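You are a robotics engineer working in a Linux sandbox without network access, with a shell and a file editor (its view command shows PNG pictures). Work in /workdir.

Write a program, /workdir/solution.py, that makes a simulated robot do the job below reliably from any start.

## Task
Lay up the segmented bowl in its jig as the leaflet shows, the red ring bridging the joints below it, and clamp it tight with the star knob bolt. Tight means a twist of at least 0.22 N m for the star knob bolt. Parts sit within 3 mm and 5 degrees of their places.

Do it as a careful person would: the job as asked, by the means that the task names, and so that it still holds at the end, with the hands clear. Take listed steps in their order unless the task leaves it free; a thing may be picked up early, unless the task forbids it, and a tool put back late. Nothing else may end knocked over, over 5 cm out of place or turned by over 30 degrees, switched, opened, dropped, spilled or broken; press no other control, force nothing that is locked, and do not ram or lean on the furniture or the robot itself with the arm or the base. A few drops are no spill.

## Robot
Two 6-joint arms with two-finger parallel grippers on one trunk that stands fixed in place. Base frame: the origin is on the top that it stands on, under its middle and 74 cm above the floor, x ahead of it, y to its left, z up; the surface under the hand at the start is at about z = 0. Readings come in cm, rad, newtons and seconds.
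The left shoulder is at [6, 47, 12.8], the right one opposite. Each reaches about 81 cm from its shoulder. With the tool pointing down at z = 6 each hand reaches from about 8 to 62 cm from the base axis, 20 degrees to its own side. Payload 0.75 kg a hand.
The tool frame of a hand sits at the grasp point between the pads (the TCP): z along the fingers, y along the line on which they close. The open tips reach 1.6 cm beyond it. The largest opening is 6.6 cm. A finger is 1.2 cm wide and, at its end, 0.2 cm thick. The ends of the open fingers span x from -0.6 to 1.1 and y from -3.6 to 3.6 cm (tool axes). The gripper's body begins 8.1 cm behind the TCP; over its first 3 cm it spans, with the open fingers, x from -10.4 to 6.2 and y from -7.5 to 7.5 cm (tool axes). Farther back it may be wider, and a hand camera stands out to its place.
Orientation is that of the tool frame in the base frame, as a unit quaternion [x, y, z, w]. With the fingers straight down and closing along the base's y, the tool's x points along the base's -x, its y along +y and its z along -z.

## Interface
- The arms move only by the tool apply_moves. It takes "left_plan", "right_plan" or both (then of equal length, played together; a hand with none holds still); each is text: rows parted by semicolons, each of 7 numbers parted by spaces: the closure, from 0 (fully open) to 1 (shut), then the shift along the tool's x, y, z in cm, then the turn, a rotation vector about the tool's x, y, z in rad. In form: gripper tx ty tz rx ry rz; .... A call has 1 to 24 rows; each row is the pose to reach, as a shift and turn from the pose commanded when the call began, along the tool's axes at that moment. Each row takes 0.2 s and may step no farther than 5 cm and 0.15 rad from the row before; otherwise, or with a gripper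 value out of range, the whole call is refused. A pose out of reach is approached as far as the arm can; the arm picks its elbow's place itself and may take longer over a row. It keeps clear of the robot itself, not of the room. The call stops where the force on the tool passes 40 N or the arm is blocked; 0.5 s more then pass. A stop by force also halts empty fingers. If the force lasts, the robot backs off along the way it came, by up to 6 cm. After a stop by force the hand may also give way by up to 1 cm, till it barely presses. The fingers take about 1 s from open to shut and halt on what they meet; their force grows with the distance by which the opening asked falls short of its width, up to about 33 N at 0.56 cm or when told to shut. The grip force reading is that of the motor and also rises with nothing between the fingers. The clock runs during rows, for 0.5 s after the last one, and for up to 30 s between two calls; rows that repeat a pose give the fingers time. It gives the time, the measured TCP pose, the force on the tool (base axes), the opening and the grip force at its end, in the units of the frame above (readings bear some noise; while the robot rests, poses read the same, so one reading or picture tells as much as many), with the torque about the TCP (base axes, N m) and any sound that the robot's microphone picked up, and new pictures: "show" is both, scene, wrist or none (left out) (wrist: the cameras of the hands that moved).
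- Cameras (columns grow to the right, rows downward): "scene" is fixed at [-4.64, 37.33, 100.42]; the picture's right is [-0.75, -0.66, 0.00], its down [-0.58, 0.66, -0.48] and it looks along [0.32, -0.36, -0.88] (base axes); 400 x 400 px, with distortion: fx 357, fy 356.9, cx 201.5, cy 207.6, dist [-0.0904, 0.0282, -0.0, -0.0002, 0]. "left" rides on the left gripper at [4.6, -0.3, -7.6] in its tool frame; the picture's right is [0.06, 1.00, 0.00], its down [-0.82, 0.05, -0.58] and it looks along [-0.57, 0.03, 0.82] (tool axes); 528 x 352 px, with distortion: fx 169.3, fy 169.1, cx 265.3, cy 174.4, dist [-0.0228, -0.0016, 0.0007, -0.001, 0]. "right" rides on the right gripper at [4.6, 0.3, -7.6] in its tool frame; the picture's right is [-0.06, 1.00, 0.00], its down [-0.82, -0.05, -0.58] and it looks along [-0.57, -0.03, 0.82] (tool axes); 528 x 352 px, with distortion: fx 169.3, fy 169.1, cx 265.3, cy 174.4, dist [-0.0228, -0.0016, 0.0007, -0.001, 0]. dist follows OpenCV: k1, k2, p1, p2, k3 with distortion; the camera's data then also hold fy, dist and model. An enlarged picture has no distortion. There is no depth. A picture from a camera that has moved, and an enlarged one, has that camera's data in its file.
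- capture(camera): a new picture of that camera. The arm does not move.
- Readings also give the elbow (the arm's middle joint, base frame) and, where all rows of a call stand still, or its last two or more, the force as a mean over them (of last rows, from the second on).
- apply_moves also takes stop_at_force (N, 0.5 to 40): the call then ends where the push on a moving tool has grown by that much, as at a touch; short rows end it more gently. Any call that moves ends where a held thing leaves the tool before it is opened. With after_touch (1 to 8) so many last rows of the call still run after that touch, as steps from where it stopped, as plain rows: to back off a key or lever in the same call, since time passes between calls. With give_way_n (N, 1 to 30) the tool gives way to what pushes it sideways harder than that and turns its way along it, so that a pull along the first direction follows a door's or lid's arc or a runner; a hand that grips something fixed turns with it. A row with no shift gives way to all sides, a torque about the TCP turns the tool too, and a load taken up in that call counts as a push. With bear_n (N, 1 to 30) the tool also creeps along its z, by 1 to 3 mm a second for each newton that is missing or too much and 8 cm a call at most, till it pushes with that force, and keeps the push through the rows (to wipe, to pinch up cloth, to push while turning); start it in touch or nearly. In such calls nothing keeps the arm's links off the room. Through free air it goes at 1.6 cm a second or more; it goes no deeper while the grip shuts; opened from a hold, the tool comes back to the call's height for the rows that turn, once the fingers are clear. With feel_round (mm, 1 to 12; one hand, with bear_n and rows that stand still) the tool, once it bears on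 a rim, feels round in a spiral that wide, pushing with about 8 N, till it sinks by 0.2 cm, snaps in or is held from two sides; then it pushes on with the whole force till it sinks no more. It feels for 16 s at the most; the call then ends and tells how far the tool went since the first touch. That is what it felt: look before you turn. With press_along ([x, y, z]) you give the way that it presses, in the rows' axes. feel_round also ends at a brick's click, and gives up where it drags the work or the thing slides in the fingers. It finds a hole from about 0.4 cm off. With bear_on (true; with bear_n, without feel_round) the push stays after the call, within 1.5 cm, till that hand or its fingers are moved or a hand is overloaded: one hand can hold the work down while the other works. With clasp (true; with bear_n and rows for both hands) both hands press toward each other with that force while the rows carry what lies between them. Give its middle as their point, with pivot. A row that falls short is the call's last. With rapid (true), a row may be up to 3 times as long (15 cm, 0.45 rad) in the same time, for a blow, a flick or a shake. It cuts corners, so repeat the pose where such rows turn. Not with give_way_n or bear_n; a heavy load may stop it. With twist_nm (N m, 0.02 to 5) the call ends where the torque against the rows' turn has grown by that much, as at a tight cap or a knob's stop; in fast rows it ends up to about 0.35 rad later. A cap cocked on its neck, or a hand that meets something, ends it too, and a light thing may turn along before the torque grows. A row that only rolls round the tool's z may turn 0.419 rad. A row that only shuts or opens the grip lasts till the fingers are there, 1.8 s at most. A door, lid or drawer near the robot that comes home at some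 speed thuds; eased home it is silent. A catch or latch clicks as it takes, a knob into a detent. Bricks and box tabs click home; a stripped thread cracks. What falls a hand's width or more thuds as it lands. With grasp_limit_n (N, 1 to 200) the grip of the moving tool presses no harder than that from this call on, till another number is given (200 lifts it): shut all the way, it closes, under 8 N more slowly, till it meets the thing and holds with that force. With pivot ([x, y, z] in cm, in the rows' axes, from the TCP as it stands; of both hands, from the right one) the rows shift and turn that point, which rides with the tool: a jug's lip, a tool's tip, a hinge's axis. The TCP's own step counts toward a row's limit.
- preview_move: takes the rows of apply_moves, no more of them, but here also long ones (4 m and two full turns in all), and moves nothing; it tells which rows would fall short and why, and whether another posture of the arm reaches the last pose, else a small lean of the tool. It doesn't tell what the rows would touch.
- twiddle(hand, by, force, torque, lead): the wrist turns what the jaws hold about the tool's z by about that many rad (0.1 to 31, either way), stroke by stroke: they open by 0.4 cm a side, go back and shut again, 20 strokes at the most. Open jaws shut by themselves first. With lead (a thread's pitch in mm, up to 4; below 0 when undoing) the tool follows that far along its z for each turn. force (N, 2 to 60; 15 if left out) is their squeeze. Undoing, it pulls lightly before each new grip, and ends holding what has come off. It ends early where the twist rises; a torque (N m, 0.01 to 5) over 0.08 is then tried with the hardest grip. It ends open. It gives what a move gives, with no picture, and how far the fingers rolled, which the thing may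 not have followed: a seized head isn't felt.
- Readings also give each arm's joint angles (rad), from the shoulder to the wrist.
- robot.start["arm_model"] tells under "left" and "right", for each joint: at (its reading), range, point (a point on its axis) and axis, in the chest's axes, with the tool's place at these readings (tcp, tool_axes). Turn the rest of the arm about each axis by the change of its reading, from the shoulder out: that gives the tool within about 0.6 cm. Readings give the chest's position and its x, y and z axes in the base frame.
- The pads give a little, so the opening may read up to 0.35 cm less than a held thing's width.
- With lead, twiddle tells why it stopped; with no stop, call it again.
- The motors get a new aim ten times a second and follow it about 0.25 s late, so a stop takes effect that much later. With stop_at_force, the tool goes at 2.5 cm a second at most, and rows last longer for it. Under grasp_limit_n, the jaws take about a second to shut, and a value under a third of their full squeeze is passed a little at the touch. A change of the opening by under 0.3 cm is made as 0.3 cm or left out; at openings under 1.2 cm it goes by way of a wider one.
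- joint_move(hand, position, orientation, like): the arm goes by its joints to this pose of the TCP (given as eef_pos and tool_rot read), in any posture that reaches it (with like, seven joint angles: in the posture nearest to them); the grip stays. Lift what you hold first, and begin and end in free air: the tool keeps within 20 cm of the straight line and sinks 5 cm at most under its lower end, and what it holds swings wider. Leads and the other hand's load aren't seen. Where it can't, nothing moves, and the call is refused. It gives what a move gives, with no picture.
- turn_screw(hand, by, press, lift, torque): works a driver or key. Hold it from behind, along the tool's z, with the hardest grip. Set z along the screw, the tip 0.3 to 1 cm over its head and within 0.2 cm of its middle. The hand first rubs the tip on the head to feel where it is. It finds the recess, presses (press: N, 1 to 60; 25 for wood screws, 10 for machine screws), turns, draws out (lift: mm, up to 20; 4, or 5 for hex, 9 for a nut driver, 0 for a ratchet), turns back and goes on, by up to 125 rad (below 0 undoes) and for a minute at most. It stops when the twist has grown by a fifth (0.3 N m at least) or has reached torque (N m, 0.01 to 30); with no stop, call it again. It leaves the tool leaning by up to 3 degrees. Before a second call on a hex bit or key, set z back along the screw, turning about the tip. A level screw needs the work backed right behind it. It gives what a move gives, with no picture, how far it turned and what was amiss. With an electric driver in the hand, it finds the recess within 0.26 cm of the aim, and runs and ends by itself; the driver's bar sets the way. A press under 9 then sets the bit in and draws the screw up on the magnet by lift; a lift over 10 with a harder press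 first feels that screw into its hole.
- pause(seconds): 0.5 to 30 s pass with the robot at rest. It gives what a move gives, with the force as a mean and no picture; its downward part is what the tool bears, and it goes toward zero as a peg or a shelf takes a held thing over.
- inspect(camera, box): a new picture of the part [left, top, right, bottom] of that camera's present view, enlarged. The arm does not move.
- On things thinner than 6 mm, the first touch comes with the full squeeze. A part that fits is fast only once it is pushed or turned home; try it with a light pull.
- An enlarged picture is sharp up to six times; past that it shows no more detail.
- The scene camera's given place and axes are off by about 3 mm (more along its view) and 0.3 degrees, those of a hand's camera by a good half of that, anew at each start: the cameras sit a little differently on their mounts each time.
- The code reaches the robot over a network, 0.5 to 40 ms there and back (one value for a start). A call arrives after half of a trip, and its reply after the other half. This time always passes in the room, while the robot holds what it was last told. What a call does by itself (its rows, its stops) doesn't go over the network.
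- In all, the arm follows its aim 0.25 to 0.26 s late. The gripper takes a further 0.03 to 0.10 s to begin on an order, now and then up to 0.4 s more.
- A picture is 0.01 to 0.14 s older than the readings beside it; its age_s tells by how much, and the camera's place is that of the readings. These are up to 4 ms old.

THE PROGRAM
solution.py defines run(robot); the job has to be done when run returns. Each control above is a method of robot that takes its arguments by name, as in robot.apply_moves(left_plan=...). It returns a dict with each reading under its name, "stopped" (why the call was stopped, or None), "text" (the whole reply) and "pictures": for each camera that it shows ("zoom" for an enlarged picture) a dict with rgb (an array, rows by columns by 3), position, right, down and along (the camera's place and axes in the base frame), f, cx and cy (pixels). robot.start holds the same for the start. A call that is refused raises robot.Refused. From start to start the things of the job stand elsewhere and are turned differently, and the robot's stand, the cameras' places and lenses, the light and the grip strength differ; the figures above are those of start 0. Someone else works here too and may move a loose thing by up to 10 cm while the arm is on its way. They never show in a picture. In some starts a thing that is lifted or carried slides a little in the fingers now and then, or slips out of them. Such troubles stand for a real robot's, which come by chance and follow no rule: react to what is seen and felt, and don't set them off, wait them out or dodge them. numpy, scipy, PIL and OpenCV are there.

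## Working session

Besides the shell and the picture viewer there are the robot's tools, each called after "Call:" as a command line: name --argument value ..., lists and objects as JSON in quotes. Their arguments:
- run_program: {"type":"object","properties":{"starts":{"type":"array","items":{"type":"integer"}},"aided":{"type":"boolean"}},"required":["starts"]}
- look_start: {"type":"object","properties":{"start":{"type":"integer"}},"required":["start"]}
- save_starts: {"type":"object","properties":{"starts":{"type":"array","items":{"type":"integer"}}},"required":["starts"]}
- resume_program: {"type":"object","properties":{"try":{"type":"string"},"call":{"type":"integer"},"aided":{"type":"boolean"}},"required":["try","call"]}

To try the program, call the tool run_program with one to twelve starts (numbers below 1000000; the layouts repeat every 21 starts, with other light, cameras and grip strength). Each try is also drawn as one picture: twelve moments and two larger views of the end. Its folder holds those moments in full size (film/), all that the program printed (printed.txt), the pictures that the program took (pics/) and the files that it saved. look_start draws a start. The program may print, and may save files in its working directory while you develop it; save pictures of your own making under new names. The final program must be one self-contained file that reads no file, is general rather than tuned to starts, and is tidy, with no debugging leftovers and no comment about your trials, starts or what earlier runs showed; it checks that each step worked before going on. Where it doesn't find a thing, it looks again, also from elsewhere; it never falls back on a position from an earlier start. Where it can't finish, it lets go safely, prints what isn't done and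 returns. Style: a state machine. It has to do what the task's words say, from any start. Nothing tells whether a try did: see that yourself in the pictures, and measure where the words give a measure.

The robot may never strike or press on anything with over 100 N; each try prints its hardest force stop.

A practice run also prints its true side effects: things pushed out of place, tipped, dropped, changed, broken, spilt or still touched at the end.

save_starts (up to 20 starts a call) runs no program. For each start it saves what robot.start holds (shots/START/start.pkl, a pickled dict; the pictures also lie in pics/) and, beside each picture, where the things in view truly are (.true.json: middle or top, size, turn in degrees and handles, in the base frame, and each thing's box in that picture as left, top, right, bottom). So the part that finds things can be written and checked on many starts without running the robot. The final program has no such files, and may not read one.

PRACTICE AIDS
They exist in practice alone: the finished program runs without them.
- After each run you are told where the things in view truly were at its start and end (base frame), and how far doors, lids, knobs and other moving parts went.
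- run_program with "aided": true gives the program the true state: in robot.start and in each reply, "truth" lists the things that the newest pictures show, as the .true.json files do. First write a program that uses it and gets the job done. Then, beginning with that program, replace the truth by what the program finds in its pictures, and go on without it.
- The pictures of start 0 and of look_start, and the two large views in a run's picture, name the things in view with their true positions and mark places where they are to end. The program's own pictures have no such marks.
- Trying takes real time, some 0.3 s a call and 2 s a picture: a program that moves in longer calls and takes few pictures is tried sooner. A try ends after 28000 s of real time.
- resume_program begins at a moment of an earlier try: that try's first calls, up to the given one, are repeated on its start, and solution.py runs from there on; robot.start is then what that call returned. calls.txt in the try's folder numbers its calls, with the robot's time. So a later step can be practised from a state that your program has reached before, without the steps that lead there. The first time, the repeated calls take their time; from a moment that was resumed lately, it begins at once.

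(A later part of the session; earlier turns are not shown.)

View /workdir/v/a.png

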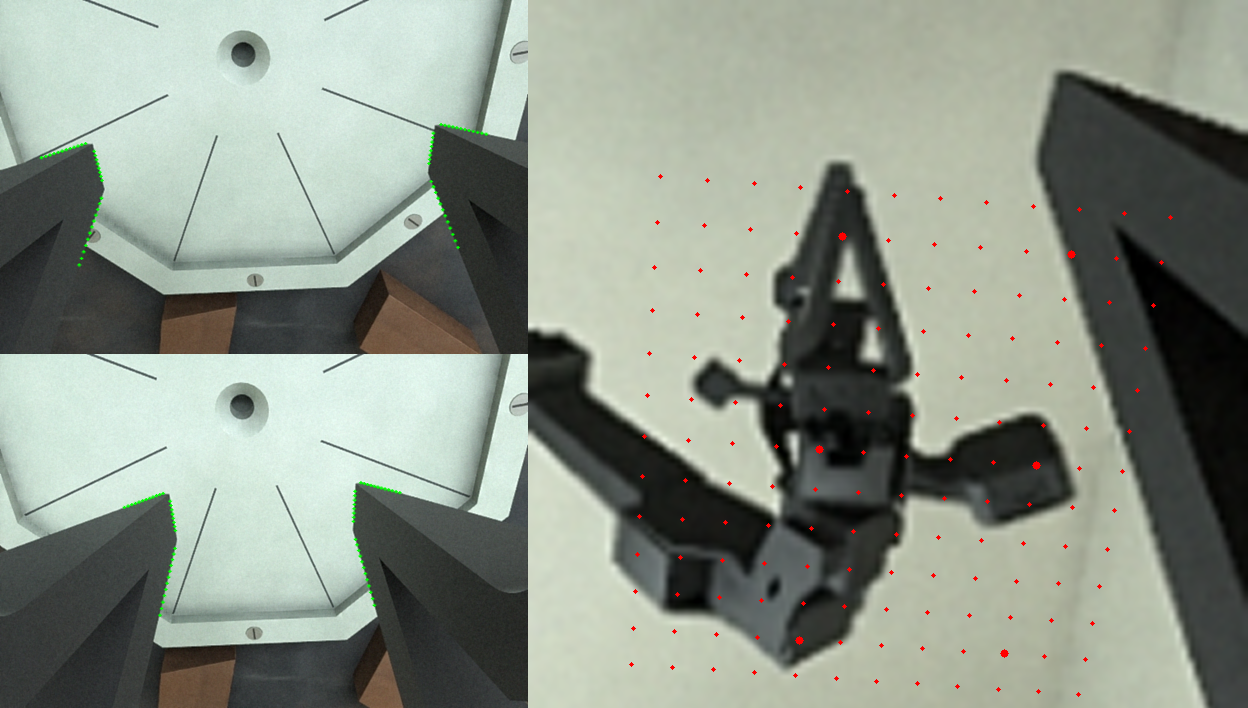

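```bash
cd /workdir && ls -la . dev runs
```

```text
.:
total 44
drwxr-xr-x  8 agent agent 4096 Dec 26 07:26 .
drwxr-xr-x 22 root  root  4096 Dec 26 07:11 ..
drwxr-xr-x  2 agent agent 4096 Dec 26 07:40 dev
drwxr-xr-x  2 agent agent 4096 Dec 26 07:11 pics
drwxr-xr-x 10 agent agent 4096 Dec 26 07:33 runs
drwxr-xr-x 22 agent agent 4096 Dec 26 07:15 shots
-rw-r--r--  1 agent agent 5160 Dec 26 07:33 solution.py
drwxr-xr-x  3 agent agent 4096 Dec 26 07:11 start0
drwxr-xr-x  2 agent agent 4096 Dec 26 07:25 v

dev:
total 27508
drwxr-xr-x 2 agent agent     4096 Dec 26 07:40 .
drwxr-xr-x 8 agent agent     4096 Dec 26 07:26 ..
-rw-r--r-- 1 agent agent    17728 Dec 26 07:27 cams5.pkl
-rw-r--r-- 1 agent agent     5957 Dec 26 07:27 cams5b.pkl
-rw-r--r-- 1 agent agent     1397 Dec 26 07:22 e2.py
-rw-r--r-- 1 agent agent      944 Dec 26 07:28 e3.py
-rw-r--r-- 1 agent agent     1647 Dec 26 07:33 e4.py
-rw-r--r-- 1 agent agent     1403 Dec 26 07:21 kin0.py
-rw-r--r-- 1 agent agent     2110 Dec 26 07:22 lib0.py
-rw-r--r-- 1 agent agent      923 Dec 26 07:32 plot.py
-rw-r--r-- 1 agent agent      762 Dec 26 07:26 t1.py
-rw-r--r-- 1 agent agent     2251 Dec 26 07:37 t10.py
-rw-r--r-- 1 agent agent     2582 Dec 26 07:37 t11.py
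-rw-r--r-- 1 agent agent      748 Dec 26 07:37 t12.py
-rw-r--r-- 1 agent agent     1879 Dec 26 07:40 t13.py
-rw-r--r-- 1 agent agent     2100 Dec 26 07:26 t2.py
-rw-r--r-- 1 agent agent     2170 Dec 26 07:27 t3.py
-rw-r--r-- 1 agent agent     2529 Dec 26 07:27 t4.py
-rw-r--r-- 1 agent agent      903 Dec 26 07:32 t5.py
-rw-r--r-- 1 agent agent      995 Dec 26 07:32 t6.py
-rw-r--r-- 1 agent agent     1184 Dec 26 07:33 t7.py
-rw-r--r-- 1 agent agent     1396 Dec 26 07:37 t8.py
-rw-r--r-- 1 agent agent      832 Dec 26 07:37 t9.py
-rw-r--r-- 1 agent agent     6703 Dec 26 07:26 vis0.py
-rw-r--r-- 1 agent agent 28043165 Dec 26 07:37 z7.pkl

runs:
total 40
drwxr-xr-x 10 agent agent 4096 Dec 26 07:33 .
drwxr-xr-x  8 agent agent 4096 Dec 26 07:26 ..
drwxr-xr-x  3 agent agent 4096 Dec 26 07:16 002_start1
drwxr-xr-x  4 agent agent 4096 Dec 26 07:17 003_start0
drwxr-xr-x  4 agent agent 4096 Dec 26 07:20 004_start0
drwxr-xr-x  4 agent agent 4096 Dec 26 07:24 005_start0
drwxr-xr-x  4 agent agent 4096 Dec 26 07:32 006_start0
drwxr-xr-x  4 agent agent 4096 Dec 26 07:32 006_start3
drwxr-xr-x  4 agent agent 4096 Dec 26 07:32 006_start8
drwxr-xr-x  4 agent agent 4096 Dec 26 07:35 007_start0
```

```bash
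cd /workdir && cat dev/kin0.py dev/lib0.py dev/vis0.py
```

```text
import numpy as np
from scipy.spatial.transform import Rotation as Ro
J=[0,1,3,4,5,6]
def rot(v): return Ro.from_rotvec(v).as_matrix()
def pose(R,p):
    T=np.eye(4); T[:3,:3]=R; T[:3,3]=p; return T
def read(r,h): return pose(Ro.from_quat(r[h+'_tool_rot']).as_matrix(),r[h+'_eef_pos'])
def diff(A,B): return np.r_[A[:3,3]-B[:3,3],Ro.from_matrix(A[:3,:3]@B[:3,:3].T).as_rotvec()]
class Kin:
    def __init__(s,start,h):
        m=start['arm_model'][h]; c=np.array(start['chest position'])
        s.q0=np.array(m['at'])[J]; s.pt=np.array(m['point'])[J]+c; s.ax=np.array(m['axis'])[J]; s.ax/=np.linalg.norm(s.ax,axis=1)[:,None]
        s.T0=pose(Ro.from_matrix(np.array(m['tool_axes']).T).as_matrix(),np.array(m['tcp'])+c)
        s.rng=np.array(m['range'])[J]
    def fk(s,q,jac=False):
        M=np.eye(4); A=[];P=[]
        for i in range(6):
            A.append(M[:3,:3]@s.ax[i]); P.append(M[:3,:3]@s.pt[i]+M[:3,3])
            R=rot(s.ax[i]*(q[i]-s.q0[i])); M=M@pose(R,s.pt[i]-R@s.pt[i])
        T=M@s.T0
        if jac:
            A=np.array(A);P=np.array(P)
            return T,np.vstack([np.cross(A,T[:3,3]-P).T,A.T]),A,P
        return T
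    def ik(s,T,q):
        q=np.array(q,float)
        for _ in range(30):
            F,Jm,_,_=s.fk(q,True); e=diff(T,F); dq=np.linalg.solve(Jm,e); n=np.abs(dq).max()
            q+=dq*min(1,0.3/max(n,1e-9))
            if n<1e-7: break
        return q
import numpy as np, cv2, pickle, time
from scipy.spatial.transform import Rotation as Ro
LOG=[]
def down(x,y,z,yaw,tilt=0):
    return pose(rot([0,0,np.radians(yaw)])@np.diag([-1.,1,-1])@rot([0,np.radians(tilt),0]),[x,y,z])
class Rob:
    def __init__(s,robot):
        s.r=robot; s.last=robot.start; LOG.append(('start',{},robot.start))
        s.k={h:Kin(robot.start,h) for h in('left','right')}
        s.cmd={h:read(robot.start,h) for h in('left','right')}
        s.g={'left':0,'right':0}
    def call(s,name,**kw):
        t=time.time(); r=getattr(s.r,name)(**kw); r=dict(r); r.pop('truth',None); r['wall']=time.time()-t; r['cmd']={h:c.copy() for h,c in s.cmd.items()}
        LOG.append((name,kw,r))
        if 'time' in r and 'left_eef_pos' in r: s.last=r
        if r.get('stopped'): print('STOPPED',name,r['stopped'])
        return r
    def q(s,h): return np.array(s.last[h+'_joint angles'])[J]
    def go(s,h,T,show='none',step=3.5,**kw):
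        K=s.k[h]; q0=K.ik(s.cmd[h],s.q(h)); C=s.cmd[h]
        # yaw unwrapped through the wrist roll
        d=diff(T,C); yaw0=np.arctan2(C[1,1],C[0,1]); yaw1=np.arctan2(T[1,1],T[0,1]); dy=(yaw1-yaw0+np.pi)%(2*np.pi)-np.pi
        sy=47 if h=='left' else -47
        dw=np.arctan2(T[1,3]-sy,T[0,3]-6)-np.arctan2(C[1,3]-sy,C[0,3]-6)
        q7=q0[5]+(dy-dw)*K.ax[5][2]
        if abs(q7)>np.pi: dy-=np.sign(dy)*2*np.pi
        rest=Ro.from_matrix((rot([0,0,dy])@C[:3,:3]).T@T[:3,:3]).as_rotvec()
        n=int(max(1,np.ceil(np.linalg.norm(d[:3])/step),np.ceil((abs(dy)+np.linalg.norm(rest))/0.14)))
        P=[pose(rot([0,0,dy*t])@C[:3,:3]@rot(rest*t),C[:3,3]+d[:3]*t) for t in np.arange(1,n+1)/n]+[T]
        for i in range(0,len(P),20):
            Ci=np.linalg.inv(s.cmd[h]); rows=[]
            for X in P[i:i+20]:
                D=Ci@X; rows.append(f'{s.g[h]:.3f} '+' '.join(f'{v:.5f}' for v in np.r_[D[:3,3],Ro.from_matrix(D[:3,:3]).as_rotvec()]))
            s.cmd[h]=X
            r=s.call('apply_moves',**{h+'_plan':';'.join(rows)},show=show if i+20>=len(P) else 'none',**kw)
        return r
    def save(s): pickle.dump(LOG,open('log.pkl','wb'))
import numpy as np, cv2
from kin0 import *
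TAN=np.tan(np.pi/8)
def apply(T,P): return P@T[:3,:3].T+T[:3,3]
def flat(x,y,z,yaw): return pose(rot([0,0,yaw]),[x,y,z])
def nudge(T,d): return pose(rot(d[3:])@T[:3,:3],T[:3,3]+d[:3])
class Pic:
    def __init__(s,p):
        s.rgb=p['rgb']; s.img=p['rgb'].astype(np.float32); s.f=np.array([p['f'],p.get('fy',p['f'])]); s.c=np.array([p['cx'],p['cy']]); s.d=np.array(p.get('dist',np.zeros(5)),float)
        s.T=pose(Ro.from_matrix(np.array([p['right'],p['down'],p['along']]).T).as_matrix(),p['position']); s.h,s.w=s.rgb.shape[:2]
    def px(s,P,T=None):
        T=s.T if T is None else T
        Q=(P-T[:3,3])@T[:3,:3]; z=np.maximum(Q[...,2],1e-3); x=np.clip(Q[...,0]/z,-2.3,2.3); y=np.clip(Q[...,1]/z,-2.3,2.3)
        r=np.minimum(x*x+y*y,5); k=1+s.d[0]*r+s.d[1]*r*r
        return np.stack([x*k+2*s.d[2]*x*y+s.d[3]*(r+2*x*x),y*k+s.d[2]*(r+2*y*y)+2*s.d[3]*x*y],-1)*s.f+s.c
    def ray(s,uv,T=None):
        T=s.T if T is None else T
        K=np.array([[s.f[0],0,s.c[0]],[0,s.f[1],s.c[1]],[0,0,1]])
        n=cv2.undistortPoints(np.array(uv,float).reshape(-1,1,2),K,s.d).reshape(-1,2)
        return np.c_[n,np.ones(len(n))]@T[:3,:3].T
    def on(s,uv,z,T=None):
        T=s.T if T is None else T
        d=s.ray(uv,T); return T[:3,3]+d*((z-T[2,3])/d[:,2:3])
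def ngon(r,n,ph=0): a=ph+2*np.pi*np.arange(n)/n; return r*np.c_[np.cos(a),np.sin(a)]
UP=np.array([0,0,1.])
class Shape:
    # samples: point, tangent, n1, n2, kind (0 convex edge, 1 concave edge, 2 dark line), tag
    def __init__(s): s.S=[]; s.solids=[]
    def edge(s,a,b,n1,n2,kind=0,tag=0,n=None,trim=0.08):
        L=np.linalg.norm(b-a); n=n or max(1,int(round(L/0.35)))
        for t in (trim+(1-2*trim)*(np.arange(n)+.5)/n): s.S.append(np.r_[a+(b-a)*t,(b-a)/L,n1,n2,kind,tag])
    def prism(s,poly,z0,z1,hollow=False,upright=True,solid=True,low=True,tag=0,n=None):
        m=len(poly); N=[]
        for i in range(m):
            d=poly[(i+1)%m]-poly[i]; N.append(np.array([d[1],-d[0],0])/np.linalg.norm(d))
        sg=-1 if hollow else 1
        for i in range(m):
            a,b=poly[i],poly[(i+1)%m]
            s.edge(np.r_[a,z1],np.r_[b,z1],UP,sg*N[i],0,tag,n)
            if low: s.edge(np.r_[a,z0],np.r_[b,z0],sg*N[i],sg*N[i],0,tag+1,n)
            if upright: s.edge(np.r_[a,z0],np.r_[a,z1],N[i-1],N[i],0,tag+2)
        if solid and not hollow: s.block(poly,z0,z1)
    def block(s,poly,z0,z1):
        d=np.roll(poly,-1,0)-poly; N=np.c_[d[:,1],-d[:,0]]/np.linalg.norm(d,axis=1)[:,None]
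        s.solids.append((np.r_[np.c_[N,np.zeros(len(N))],[UP,-UP]],np.r_[(N*poly).sum(1),z1,-z0]))
    def done(s): s.S=np.array(s.S); return s
def segment(w,l,h=2.0,t=TAN):
    s=Shape(); i=l/2-w*t; s.poly=np.array([[w/2,-l/2],[w/2,l/2],[-w/2,i],[-w/2,-i]]); s.prism(s.poly,-h/2,h/2); return s.done()
def jig(ain=8.75,aout=10.2,h0=1.2,h1=2.0,rc=0.95,rs=0.35,asc=9.5):
    s=Shape(); c=np.cos(np.pi/8); I=ngon(ain/c,8,-np.pi/8); O=ngon(aout/c,8,-np.pi/8)
    s.prism(O,0,h1,upright=False,solid=False,low=False,tag=0); s.prism(I,h0,h1,hollow=True,upright=False,low=False,tag=3)
    for i in range(8):
        j=(i+1)%8; s.block(np.array([O[i],O[j],I[j],I[i]]),0,h1)
        s.edge(np.r_[I[i]*3.2/9.4,h0],np.r_[I[i]*.93,h0],UP,UP,2,6)
    s.block(O,0,h0)
    s.prism(ngon(rc,16),h0,h0,hollow=True,upright=False,low=False,tag=7,n=1)
    return s.done()
def hidden(P,eye,solids):
    out=np.zeros(len(P),bool); D=eye-P; L=np.linalg.norm(D,axis=1); D=D/L[:,None]
    for T,(N,b) in solids:
        Nw=N@T[:3,:3].T; bw=b+Nw@T[:3,3]-0.01
        num=bw-P@Nw.T; den=D@Nw.T; den=np.where(np.abs(den)<1e-9,1e-9,den); t=num/den
        lo=np.where(den<0,t,-1e9).max(1); hi=np.where(den>0,t,1e9).min(1)
        out|=np.maximum(lo,0.05)<np.minimum(hi,L)
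    return out
def visible(pic,T,shape,X,solids,mask=None):
    S=shape.S; R=X[:3,:3]; P=apply(X,S[:,:3]); V=T[:3,3]-P; V/=np.linalg.norm(V,axis=1)[:,None]
    a=((S[:,6:9]@R.T)*V).sum(1); b=((S[:,9:12]@R.T)*V).sum(1)
    uv=pic.px(P,T)
    ok=(np.maximum(a,b)>0.1)&(uv[:,0]>4)&(uv[:,0]<pic.w-5)&(uv[:,1]>4)&(uv[:,1]<pic.h-5)&(-V@T[:3,2]>0.4)
    if mask is not None: ok[ok]=~mask[uv[ok,1].astype(int),uv[ok,0].astype(int)]
    ok[ok]=~hidden(P[ok],T[:3,3],solids)
    return np.flatnonzero(ok)
def search(pic,uv,n,line,R):
    t=np.arange(-R-2,R+2.01,0.5); tg=np.c_[-n[:,1],n[:,0]]
    G=(uv[:,None,None]+t[None,:,None,None]*n[:,None,None]+np.array([-1.2,0,1.2])[None,None,:,None]*tg[:,None,None]).astype(np.float32).reshape(len(uv),-1,2)
    V=cv2.remap(pic.img,G[...,0],G[...,1],cv2.INTER_CUBIC,borderMode=cv2.BORDER_REPLICATE).reshape(len(uv),len(t),3,3).mean(2)
    g=np.linalg.norm(V[:,5:-1]+V[:,4:-2]-V[:,2:-4]-V[:,1:-5],axis=2)/2
    l=np.maximum(0,(np.minimum(V[:,6:].sum(2),V[:,:-6].sum(2))-V[:,3:-3].sum(2))/1.7)
    l2=((V[:,6:]+V[:,:-6])/2-V[:,3:-3]).sum(2)/1.7
    g=np.where(line[:,None],l2*(l>0),g); t=t[3:-3]
    pk=(g[:,1:-1]>=g[:,:-2])&(g[:,1:-1]>g[:,2:])&(g[:,1:-1]>5)
    sc=pk*np.minimum(g[:,1:-1],40)**.7*np.exp(-.5*(t[1:-1]/(0.6*R))**2)
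    k=sc.argmax(1)+1; i=np.arange(len(uv)); a,b,c=g[i,k-1],g[i,k],g[i,k+1]
    off=t[k]+0.25*(a-c)/np.minimum(a-2*b+c,-1e-6)
    return off,np.where(sc.max(1)>0,b,0)
def observe(pic,T,shape,X,solids,R,mask=None):
    idx=visible(pic,T,shape,X,solids,mask)
    if not len(idx): return None
    S=shape.S[idx]; P=apply(X,S[:,:3]); uv=pic.px(P,T); d=pic.px(P+0.01*S[:,3:6]@X[:3,:3].T,T)-uv; n=np.c_[-d[:,1],d[:,0]]/np.maximum(np.linalg.norm(d,axis=1),1e-9)[:,None]
    off,g=search(pic,uv,n,S[:,12]==2,R)
    return idx,P,uv,n,off,g
def fitcam(pic,T,things,mask=None,Rs=(14,10,7,5,3,2,2),sig=np.r_[1,1,1,.1,.1,.1]):
    T0=T.copy(); solids=[(X,s) for sh,X in things for s in sh.solids]
    for R in Rs:
        O=[o for o in (observe(pic,T,sh,X,solids,R,mask) for sh,X in things) if o]
        P,uv,n,off,g=[np.concatenate([o[i] for o in O]) for i in range(1,6)]
        Jp=np.stack([((pic.px(P+e,T)-uv)*n).sum(1)/1e-3 for e in np.eye(3)*1e-3],1)
        A=-np.c_[Jp,np.cross(P-T[:3,3],Jp)]; d=np.zeros(6); e0=diff(T,T0)
        for it in range(6):
            r=off-A@d; c=max(0.4,R*0.4*0.8**it); w=(g>0)*np.minimum(g/20,1)/(1+(r/c)**2)**2/(c*3)**2
            H=A.T@(A*w[:,None])+np.diag(sig**-2.); d=np.linalg.solve(H,A.T@(w*off)-e0/sig**2)
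        T=nudge(T,d)
    return T,(np.abs(r)<0.8)[g>0].sum()/len(r),len(r),H
def draw(pic,T,things,mask=None,k=3):
    im=cv2.resize(pic.rgb,None,fx=k,fy=k,interpolation=cv2.INTER_CUBIC); solids=[(X,s) for sh,X in things for s in sh.solids]
    for sh,X in things:
        i=visible(pic,T,sh,X,solids,mask)
        for u in pic.px(apply(X,sh.S[i,:3]),T): cv2.circle(im,tuple(int(v) for v in ((u+.5)*k-.5)*16),16,(0,255,0),-1,cv2.LINE_AA,4)
    return im
```

View /workdir/start0/pics/000_scene.png

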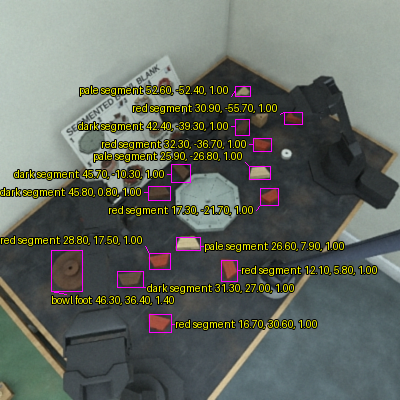

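```bash
cd /workdir && cat dev/t2.py dev/t5.py dev/t13.py dev/e2.py dev/e4.py; ls v; ls runs/005_start0 runs/005_start0/pics | head -40; ls shots/1 shots/1/pics
```

```text
from vis0 import *
import pickle,json
from scipy.optimize import least_squares
np.set_printoptions(precision=2,suppress=True,linewidth=200)
L=pickle.load(open('../runs/005_start0/log.pkl','rb'))
tr=json.load(open('../shots/0/pics/000_scene.true.json'))['things']
big=segment(3.4,7.1); red=segment(3.2,6.2)
th=[(red if t['name'][0]=='r' else big,flat(*t['centre'],np.radians(t['yaw']))) for t in tr if 'segm' in t['name']]+[(red,flat(50.8,-36.6,1,np.radians(3)))]
poly=np.array([(0,170),(75,175),(110,165),(210,134),(218,150),(165,305),(135,335),(410,335),(372,285),(315,150),(318,128),(420,158),(460,160),(528,152),(528,352),(0,352)])
m=np.zeros((352,528),np.uint8); cv2.fillPoly(m,[poly],1); mask={'right':m>0,'left':m[:,::-1]>0}
def coarse(pic,T,things,mask):
    solids=[(X,s) for sh,X in things for s in sh.solids]
    P=[];D=[]
    for sh,X in things:
        i=visible(pic,T,sh,X,solids,mask); i=i[sh.S[i,12]!=2]; P.append(apply(X,sh.S[i,:3])); D.append(sh.S[i,3:6]@X[:3,:3].T)
    P=np.concatenate(P);D=np.concatenate(D)
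    uv=pic.px(P,T); d=pic.px(P+.01*D,T)-uv; n=np.c_[-d[:,1],d[:,0]]/np.linalg.norm(d,axis=1)[:,None]; w=np.minimum(np.linalg.norm(d,axis=1)*35,3)
    B=cv2.GaussianBlur(pic.img,(0,0),2); gx=cv2.Sobel(B,-1,1,0)/8; gy=cv2.Sobel(B,-1,0,1)/8
    best=(0,T)
    g=np.radians(np.arange(-7,7.1,1))
    for a in g:
      for b in g:
        for c in g[::2]:
            T2=nudge(T,np.r_[0,0,0,T[:3,:3]@[a,b,c]]); u=pic.px(P,T2).round().astype(int); u[:,0]=u[:,0].clip(0,527); u[:,1]=u[:,1].clip(0,351)
            e=np.linalg.norm(gx[u[:,1],u[:,0]]*n[:,:1]+gy[u[:,1],u[:,0]]*n[:,1:],axis=1); sc=(np.minimum(e,10)*w*~mask[u[:,1],u[:,0]]).sum()
            if sc>best[0]: best=(sc,T2)
    return best[1]
if __name__=='__main__':
  out=[]
  for i,(n,k,r) in enumerate(L):
    for c,p in r.get('pictures',{}).items():
        if c in mask:
            p=Pic(p); T=coarse(p,p.T,th,mask[c]); T,q,n,H=fitcam(p,T,th,mask[c],Rs=(8,6,5,4,3,2,2))
            print(i,c,p.T[:3,3],diff(T,p.T)*[1,1,1,57,57,57],round(q,2),n); out.append((i,c,T,q,n,H))
  pickle.dump(out,open('cams5.pkl','wb'))
from kin0 import *
from plot import *
import pickle
def fine(K,r,h):
    q=np.array(r[h+'_joint angles'])[J]; F,Jm,_,_=K.fk(q,True); W=np.r_[[1/.006]*3,[1/.0007]*3]
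    A=np.vstack([Jm*W[:,None],np.eye(6)/.0007]); return q+np.linalg.lstsq(A,np.r_[diff(read(r,h),F)*W,np.zeros(6)],rcond=None)[0]
if __name__=='__main__':
  rows=[]
  for s,h in((0,'right'),(3,'right'),(8,'right'),(8,'left')):
    L=pickle.load(open(f'../runs/006_start{s}/log.pkl','rb')); K=Kin(L[0][2],h); Q=[];C=[]
    for n,k,r in L[3:]:
        q=fine(K,r,h); Q.append(q); C.append(K.ik(r['cmd'][h],q))
    Q=np.array(Q)*1e3;C=np.array(C)*1e3; pre=C[1:]-Q[:-1]; post=C[1:]-Q[1:]; n=np.arange(1,len(Q)); a=n%5==0; b=(n//5)%2==0
    rows.append(np.hstack([scatter([(pre[m,j],post[m,j]) for m in (a,~a&b,~a&~b)],270,250,f's{s} {h} j{j}',xr=(-50,50) if j%5 else (-20,20)) for j in range(6)]))
  cv2.imwrite('../v/a.png',np.vstack(rows))
exec(open('t10.py').read().split('def foot')[0])
L=pickle.load(open('../runs/007_start0/log.pkl','rb'))
p=Pic(L[26][2]['pictures']['right']); M=np.linalg.inv(read(L[26][2],'right'))@p.T
for i,w in((27,6.6),(31,3.6)):
    T=M.copy(); Z[i]=(Pic(L[i][2]['pictures']['zoom']),T)
W={id(Z[27][1]):6.6,id(Z[31][1]):3.6}
def fing(v,T):
    w=W[id(T)]; s=Shape(); xa,xb,z,ya,xc,xd,yd,y0,rz,yb,yc=v; e=np.array([.5,0,-.8])
    for sg in(-1,1):
        P=lambda x,y,z:np.array([x,sg*(w/2+y)+y0,z])
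        s.edge(P(xa,ya,z),P(xb,yb,z),e,e,n=8,trim=.15); s.edge(P(xb,yb,z),P(xc,yc,z-2),e,e,n=12); s.edge(P(xa,ya,z),P(xd,yd,z-1),e,e,n=12)
    return s.done(),pose(rot([0,0,rz]),[0,0,0])
a=multi(fing,[.8,-.18,2.03,.05,-1.1,1.0,.5,0,0,0.03,.25],[27,31],Rs=(8,6,4,3,2,2,2))
p=Pic(L[39][2]['pictures']['left']); im=cv2.resize(p.rgb[130:250,230:350],None,fx=6,fy=6,interpolation=cv2.INTER_CUBIC)
from scipy.spatial.transform import Rotation
Tr=read(L[38][2],'right'); Tr=pose(rot(np.radians([1,-1,1.6]))@Tr[:3,:3],Tr[:3,3]+[-.2,.3,0]); Tc=nudge(p.T,np.r_[.2,.4,.1,np.radians([.9,.9,.3])])
for x in range(-14,9,2):
    for z in range(-22,3,2):
        u=(p.px(apply(Tr,np.array([x,0,z])),Tc)-[230,130]+.5)*6; cv2.circle(im,tuple(int(v) for v in u),2 if x%10 or z%10 else 4,(255,0,0),-1)
cv2.imwrite('../v/a.png',np.hstack([np.vstack([a[:,:528],a[:,528:]]),im[:708]])[:,:,::-1])
# leaflet corners from start 7 and 14 and 0
S=pickle.load(open('../shots/7/start.pkl','rb')); p=Pic(S['pictures']['scene']); b=p.on([[143,131],[262,124]],0); print(b)
for uv in([139,49],[265,43]):
    d=p.ray([uv])[0]; print([ (p.T[:3,3]+d*(z-p.T[2,3])/d[2]).round(1) for z in(24,28,32)])
p=Pic(pickle.load(open('../shots/0/start.pkl','rb'))['pictures']['scene']); b=p.on([[123,201]],0); print(b)
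for uv in([61,133],[167,55]):
    d=p.ray([uv])[0]; print([ (p.T[:3,3]+d*(z-p.T[2,3])/d[2]).round(1) for z in(24,28,32)])
def run(robot):
    R=Rob(robot)
    try:
        R.go('left',down(30,50,25,0))
        for x,y,z,yaw in [(34,-7,20,0),(34,-7,12,0),(30,-14,9,45),(28,-12,9,100),(25,-7,9,170),(30,-7,12,215),(30,-2,9,-45),(33,-7,9,-100),(22,-7,9,0),(36,-7,9,0),(30,-7,28,0),
                      (40,-26,12,0),(40,-26,12,90),(40,-44,14,0),(40,-44,14,-90),(28,-42,12,-80),(25,-30,12,60),(18,-18,12,30),(16,2,12,40),(44,-40,25,-30)]:
            r=R.go('right',down(x,y,z,yaw),show='wrist'); print(x,y,z,yaw,r['right_eef_pos'],r['right_joint angles'],round(r['wall'],1))
        r=R.call('joint_move',hand='right',position=[25,-60,30],orientation=[0,1,0,0]); R.cmd['right']=down(25,-60,30,0); print(r['right_eef_pos'],r['right_tool_rot'],r['time'],r['wall'])
        for b in [[0,150,200,350],[130,70,330,270],[170,160,250,240]]:
            r=R.call('inspect',camera='scene',box=b); print(r['wall'])
        for x,y,z,yaw in [(44,36,14,0),(44,36,14,-90),(32,24,12,0),(32,24,12,-60),(32,24,12,80),(20,28,12,-40),(30,8,12,0),(30,2,12,-90),(30,2,12,90),(44,14,14,-120),(20,5,12,-120),(34,15,26,0)]:
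            r=R.go('left',down(x,y,z,yaw),show='wrist'); print(x,y,z,yaw,r['left_eef_pos'],r['left_joint angles'],round(r['wall'],1))
        R.call('inspect',camera='scene',box=[90,160,190,260])
        R.go('left',down(34,15,26,90))
        R.call('inspect',camera='scene',box=[90,160,190,260])
    finally: R.save()
def run(robot):
    R=Rob(robot)
    def zoom(h,p,rad):
        r=R.last; 
        pic=LOG[-1][2]['pictures'][h] if h in LOG[-1][2].get('pictures',{}) else None
        d=np.array(p)-pic['position']; z=d@pic['along']; u=pic['cx']+pic['f']*(d@pic['right'])/z; v=pic['cy']+pic['f']*(d@pic['down'])/z; s=pic['f']*rad/z
        R.call('inspect',camera=h,box=[int(max(0,u-1.5*s)),int(max(0,v-s)),int(min(528,u+1.5*s)),int(min(352,v+s))])
    try:
        R.go('left',down(30,50,25,0))
        for x,y,z,yaw,p,rad in [(44,-26,9,0,(42.8,-25.5,1),5),(42,-25,9,-90,(42.8,-25.5,1),6),(46,-22,9,40,(42.8,-25.5,1),6),(38,-30,9,90,(42,-28,1),6),(26,-40,9,0,(23.4,-39.8,1),3.5),(26,-38,9,-80,(23.4,-39.8,1),3.5),(40,-42,13,0,(39.8,-45.6,3),5),(42,-46,13,-60,(39.8,-45.6,3),5)]:
            r=R.go('right',down(x,y,z,yaw),show='wrist'); zoom('right',p,rad)
        for x,y,z,yaw,p,rad in [(50,33,10,0,(46.3,36.4,2),7),(48,36,10,-60,(46.3,36.4,2),7),(42,42,10,70,(46.3,36.4,2),7)]:
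            r=R.go('left',down(x,y,z,yaw),show='wrist'); zoom('left',p,rad)
        R.go('left',down(34,15,22,0)); R.go('right',down(31.5,-7,12,0))
        for g in(0,.15,.3,.45,.6,.8,1):
            r=R.call('apply_moves',right_plan=f'{g} 0 0 0 0 0 0',show='wrist'); print(g,r['right_grip_width'],r['right_grip_force'],r['time'])
            if g in(0,.45): R.call('inspect',camera='right',box=[180,95,350,205])
        R.g['right']=0.3
        R.go('right',down(25,10,45,0,0)) if 0 else None
        R.go('right',down(36,-12,22,-90)); R.go('left',down(30,22,14,-90,-70),show='wrist')
        R.go('right',down(36,-12,22,0)); R.call('capture',camera='left')
    finally: R.save()
a.png
b.png
r0.png
s0.png
scenes.png
runs/005_start0:
calls.txt
film
film.png
log.pkl
pics
printed.txt
solution.py

runs/005_start0/pics:
000_left.json
000_left.png
000_right.json
000_right.png
000_scene.json
000_scene.png
002_right.json
002_right.png
003_right.json
003_right.png
004_right.json
004_right.png
006_right.json
006_right.png
007_right.json
007_right.png
008_right.json
008_right.png
011_right.json
011_right.png
013_right.json
013_right.png
014_right.json
014_right.png
016_right.json
016_right.png
017_right.json
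017_right.png
018_right.json
018_right.png
shots/1:
pics
start.pkl

shots/1/pics:
000_left.json
000_left.png
000_left.true.json
000_right.json
000_right.png
000_right.true.json
000_scene.json
000_scene.png
000_scene.true.json
```

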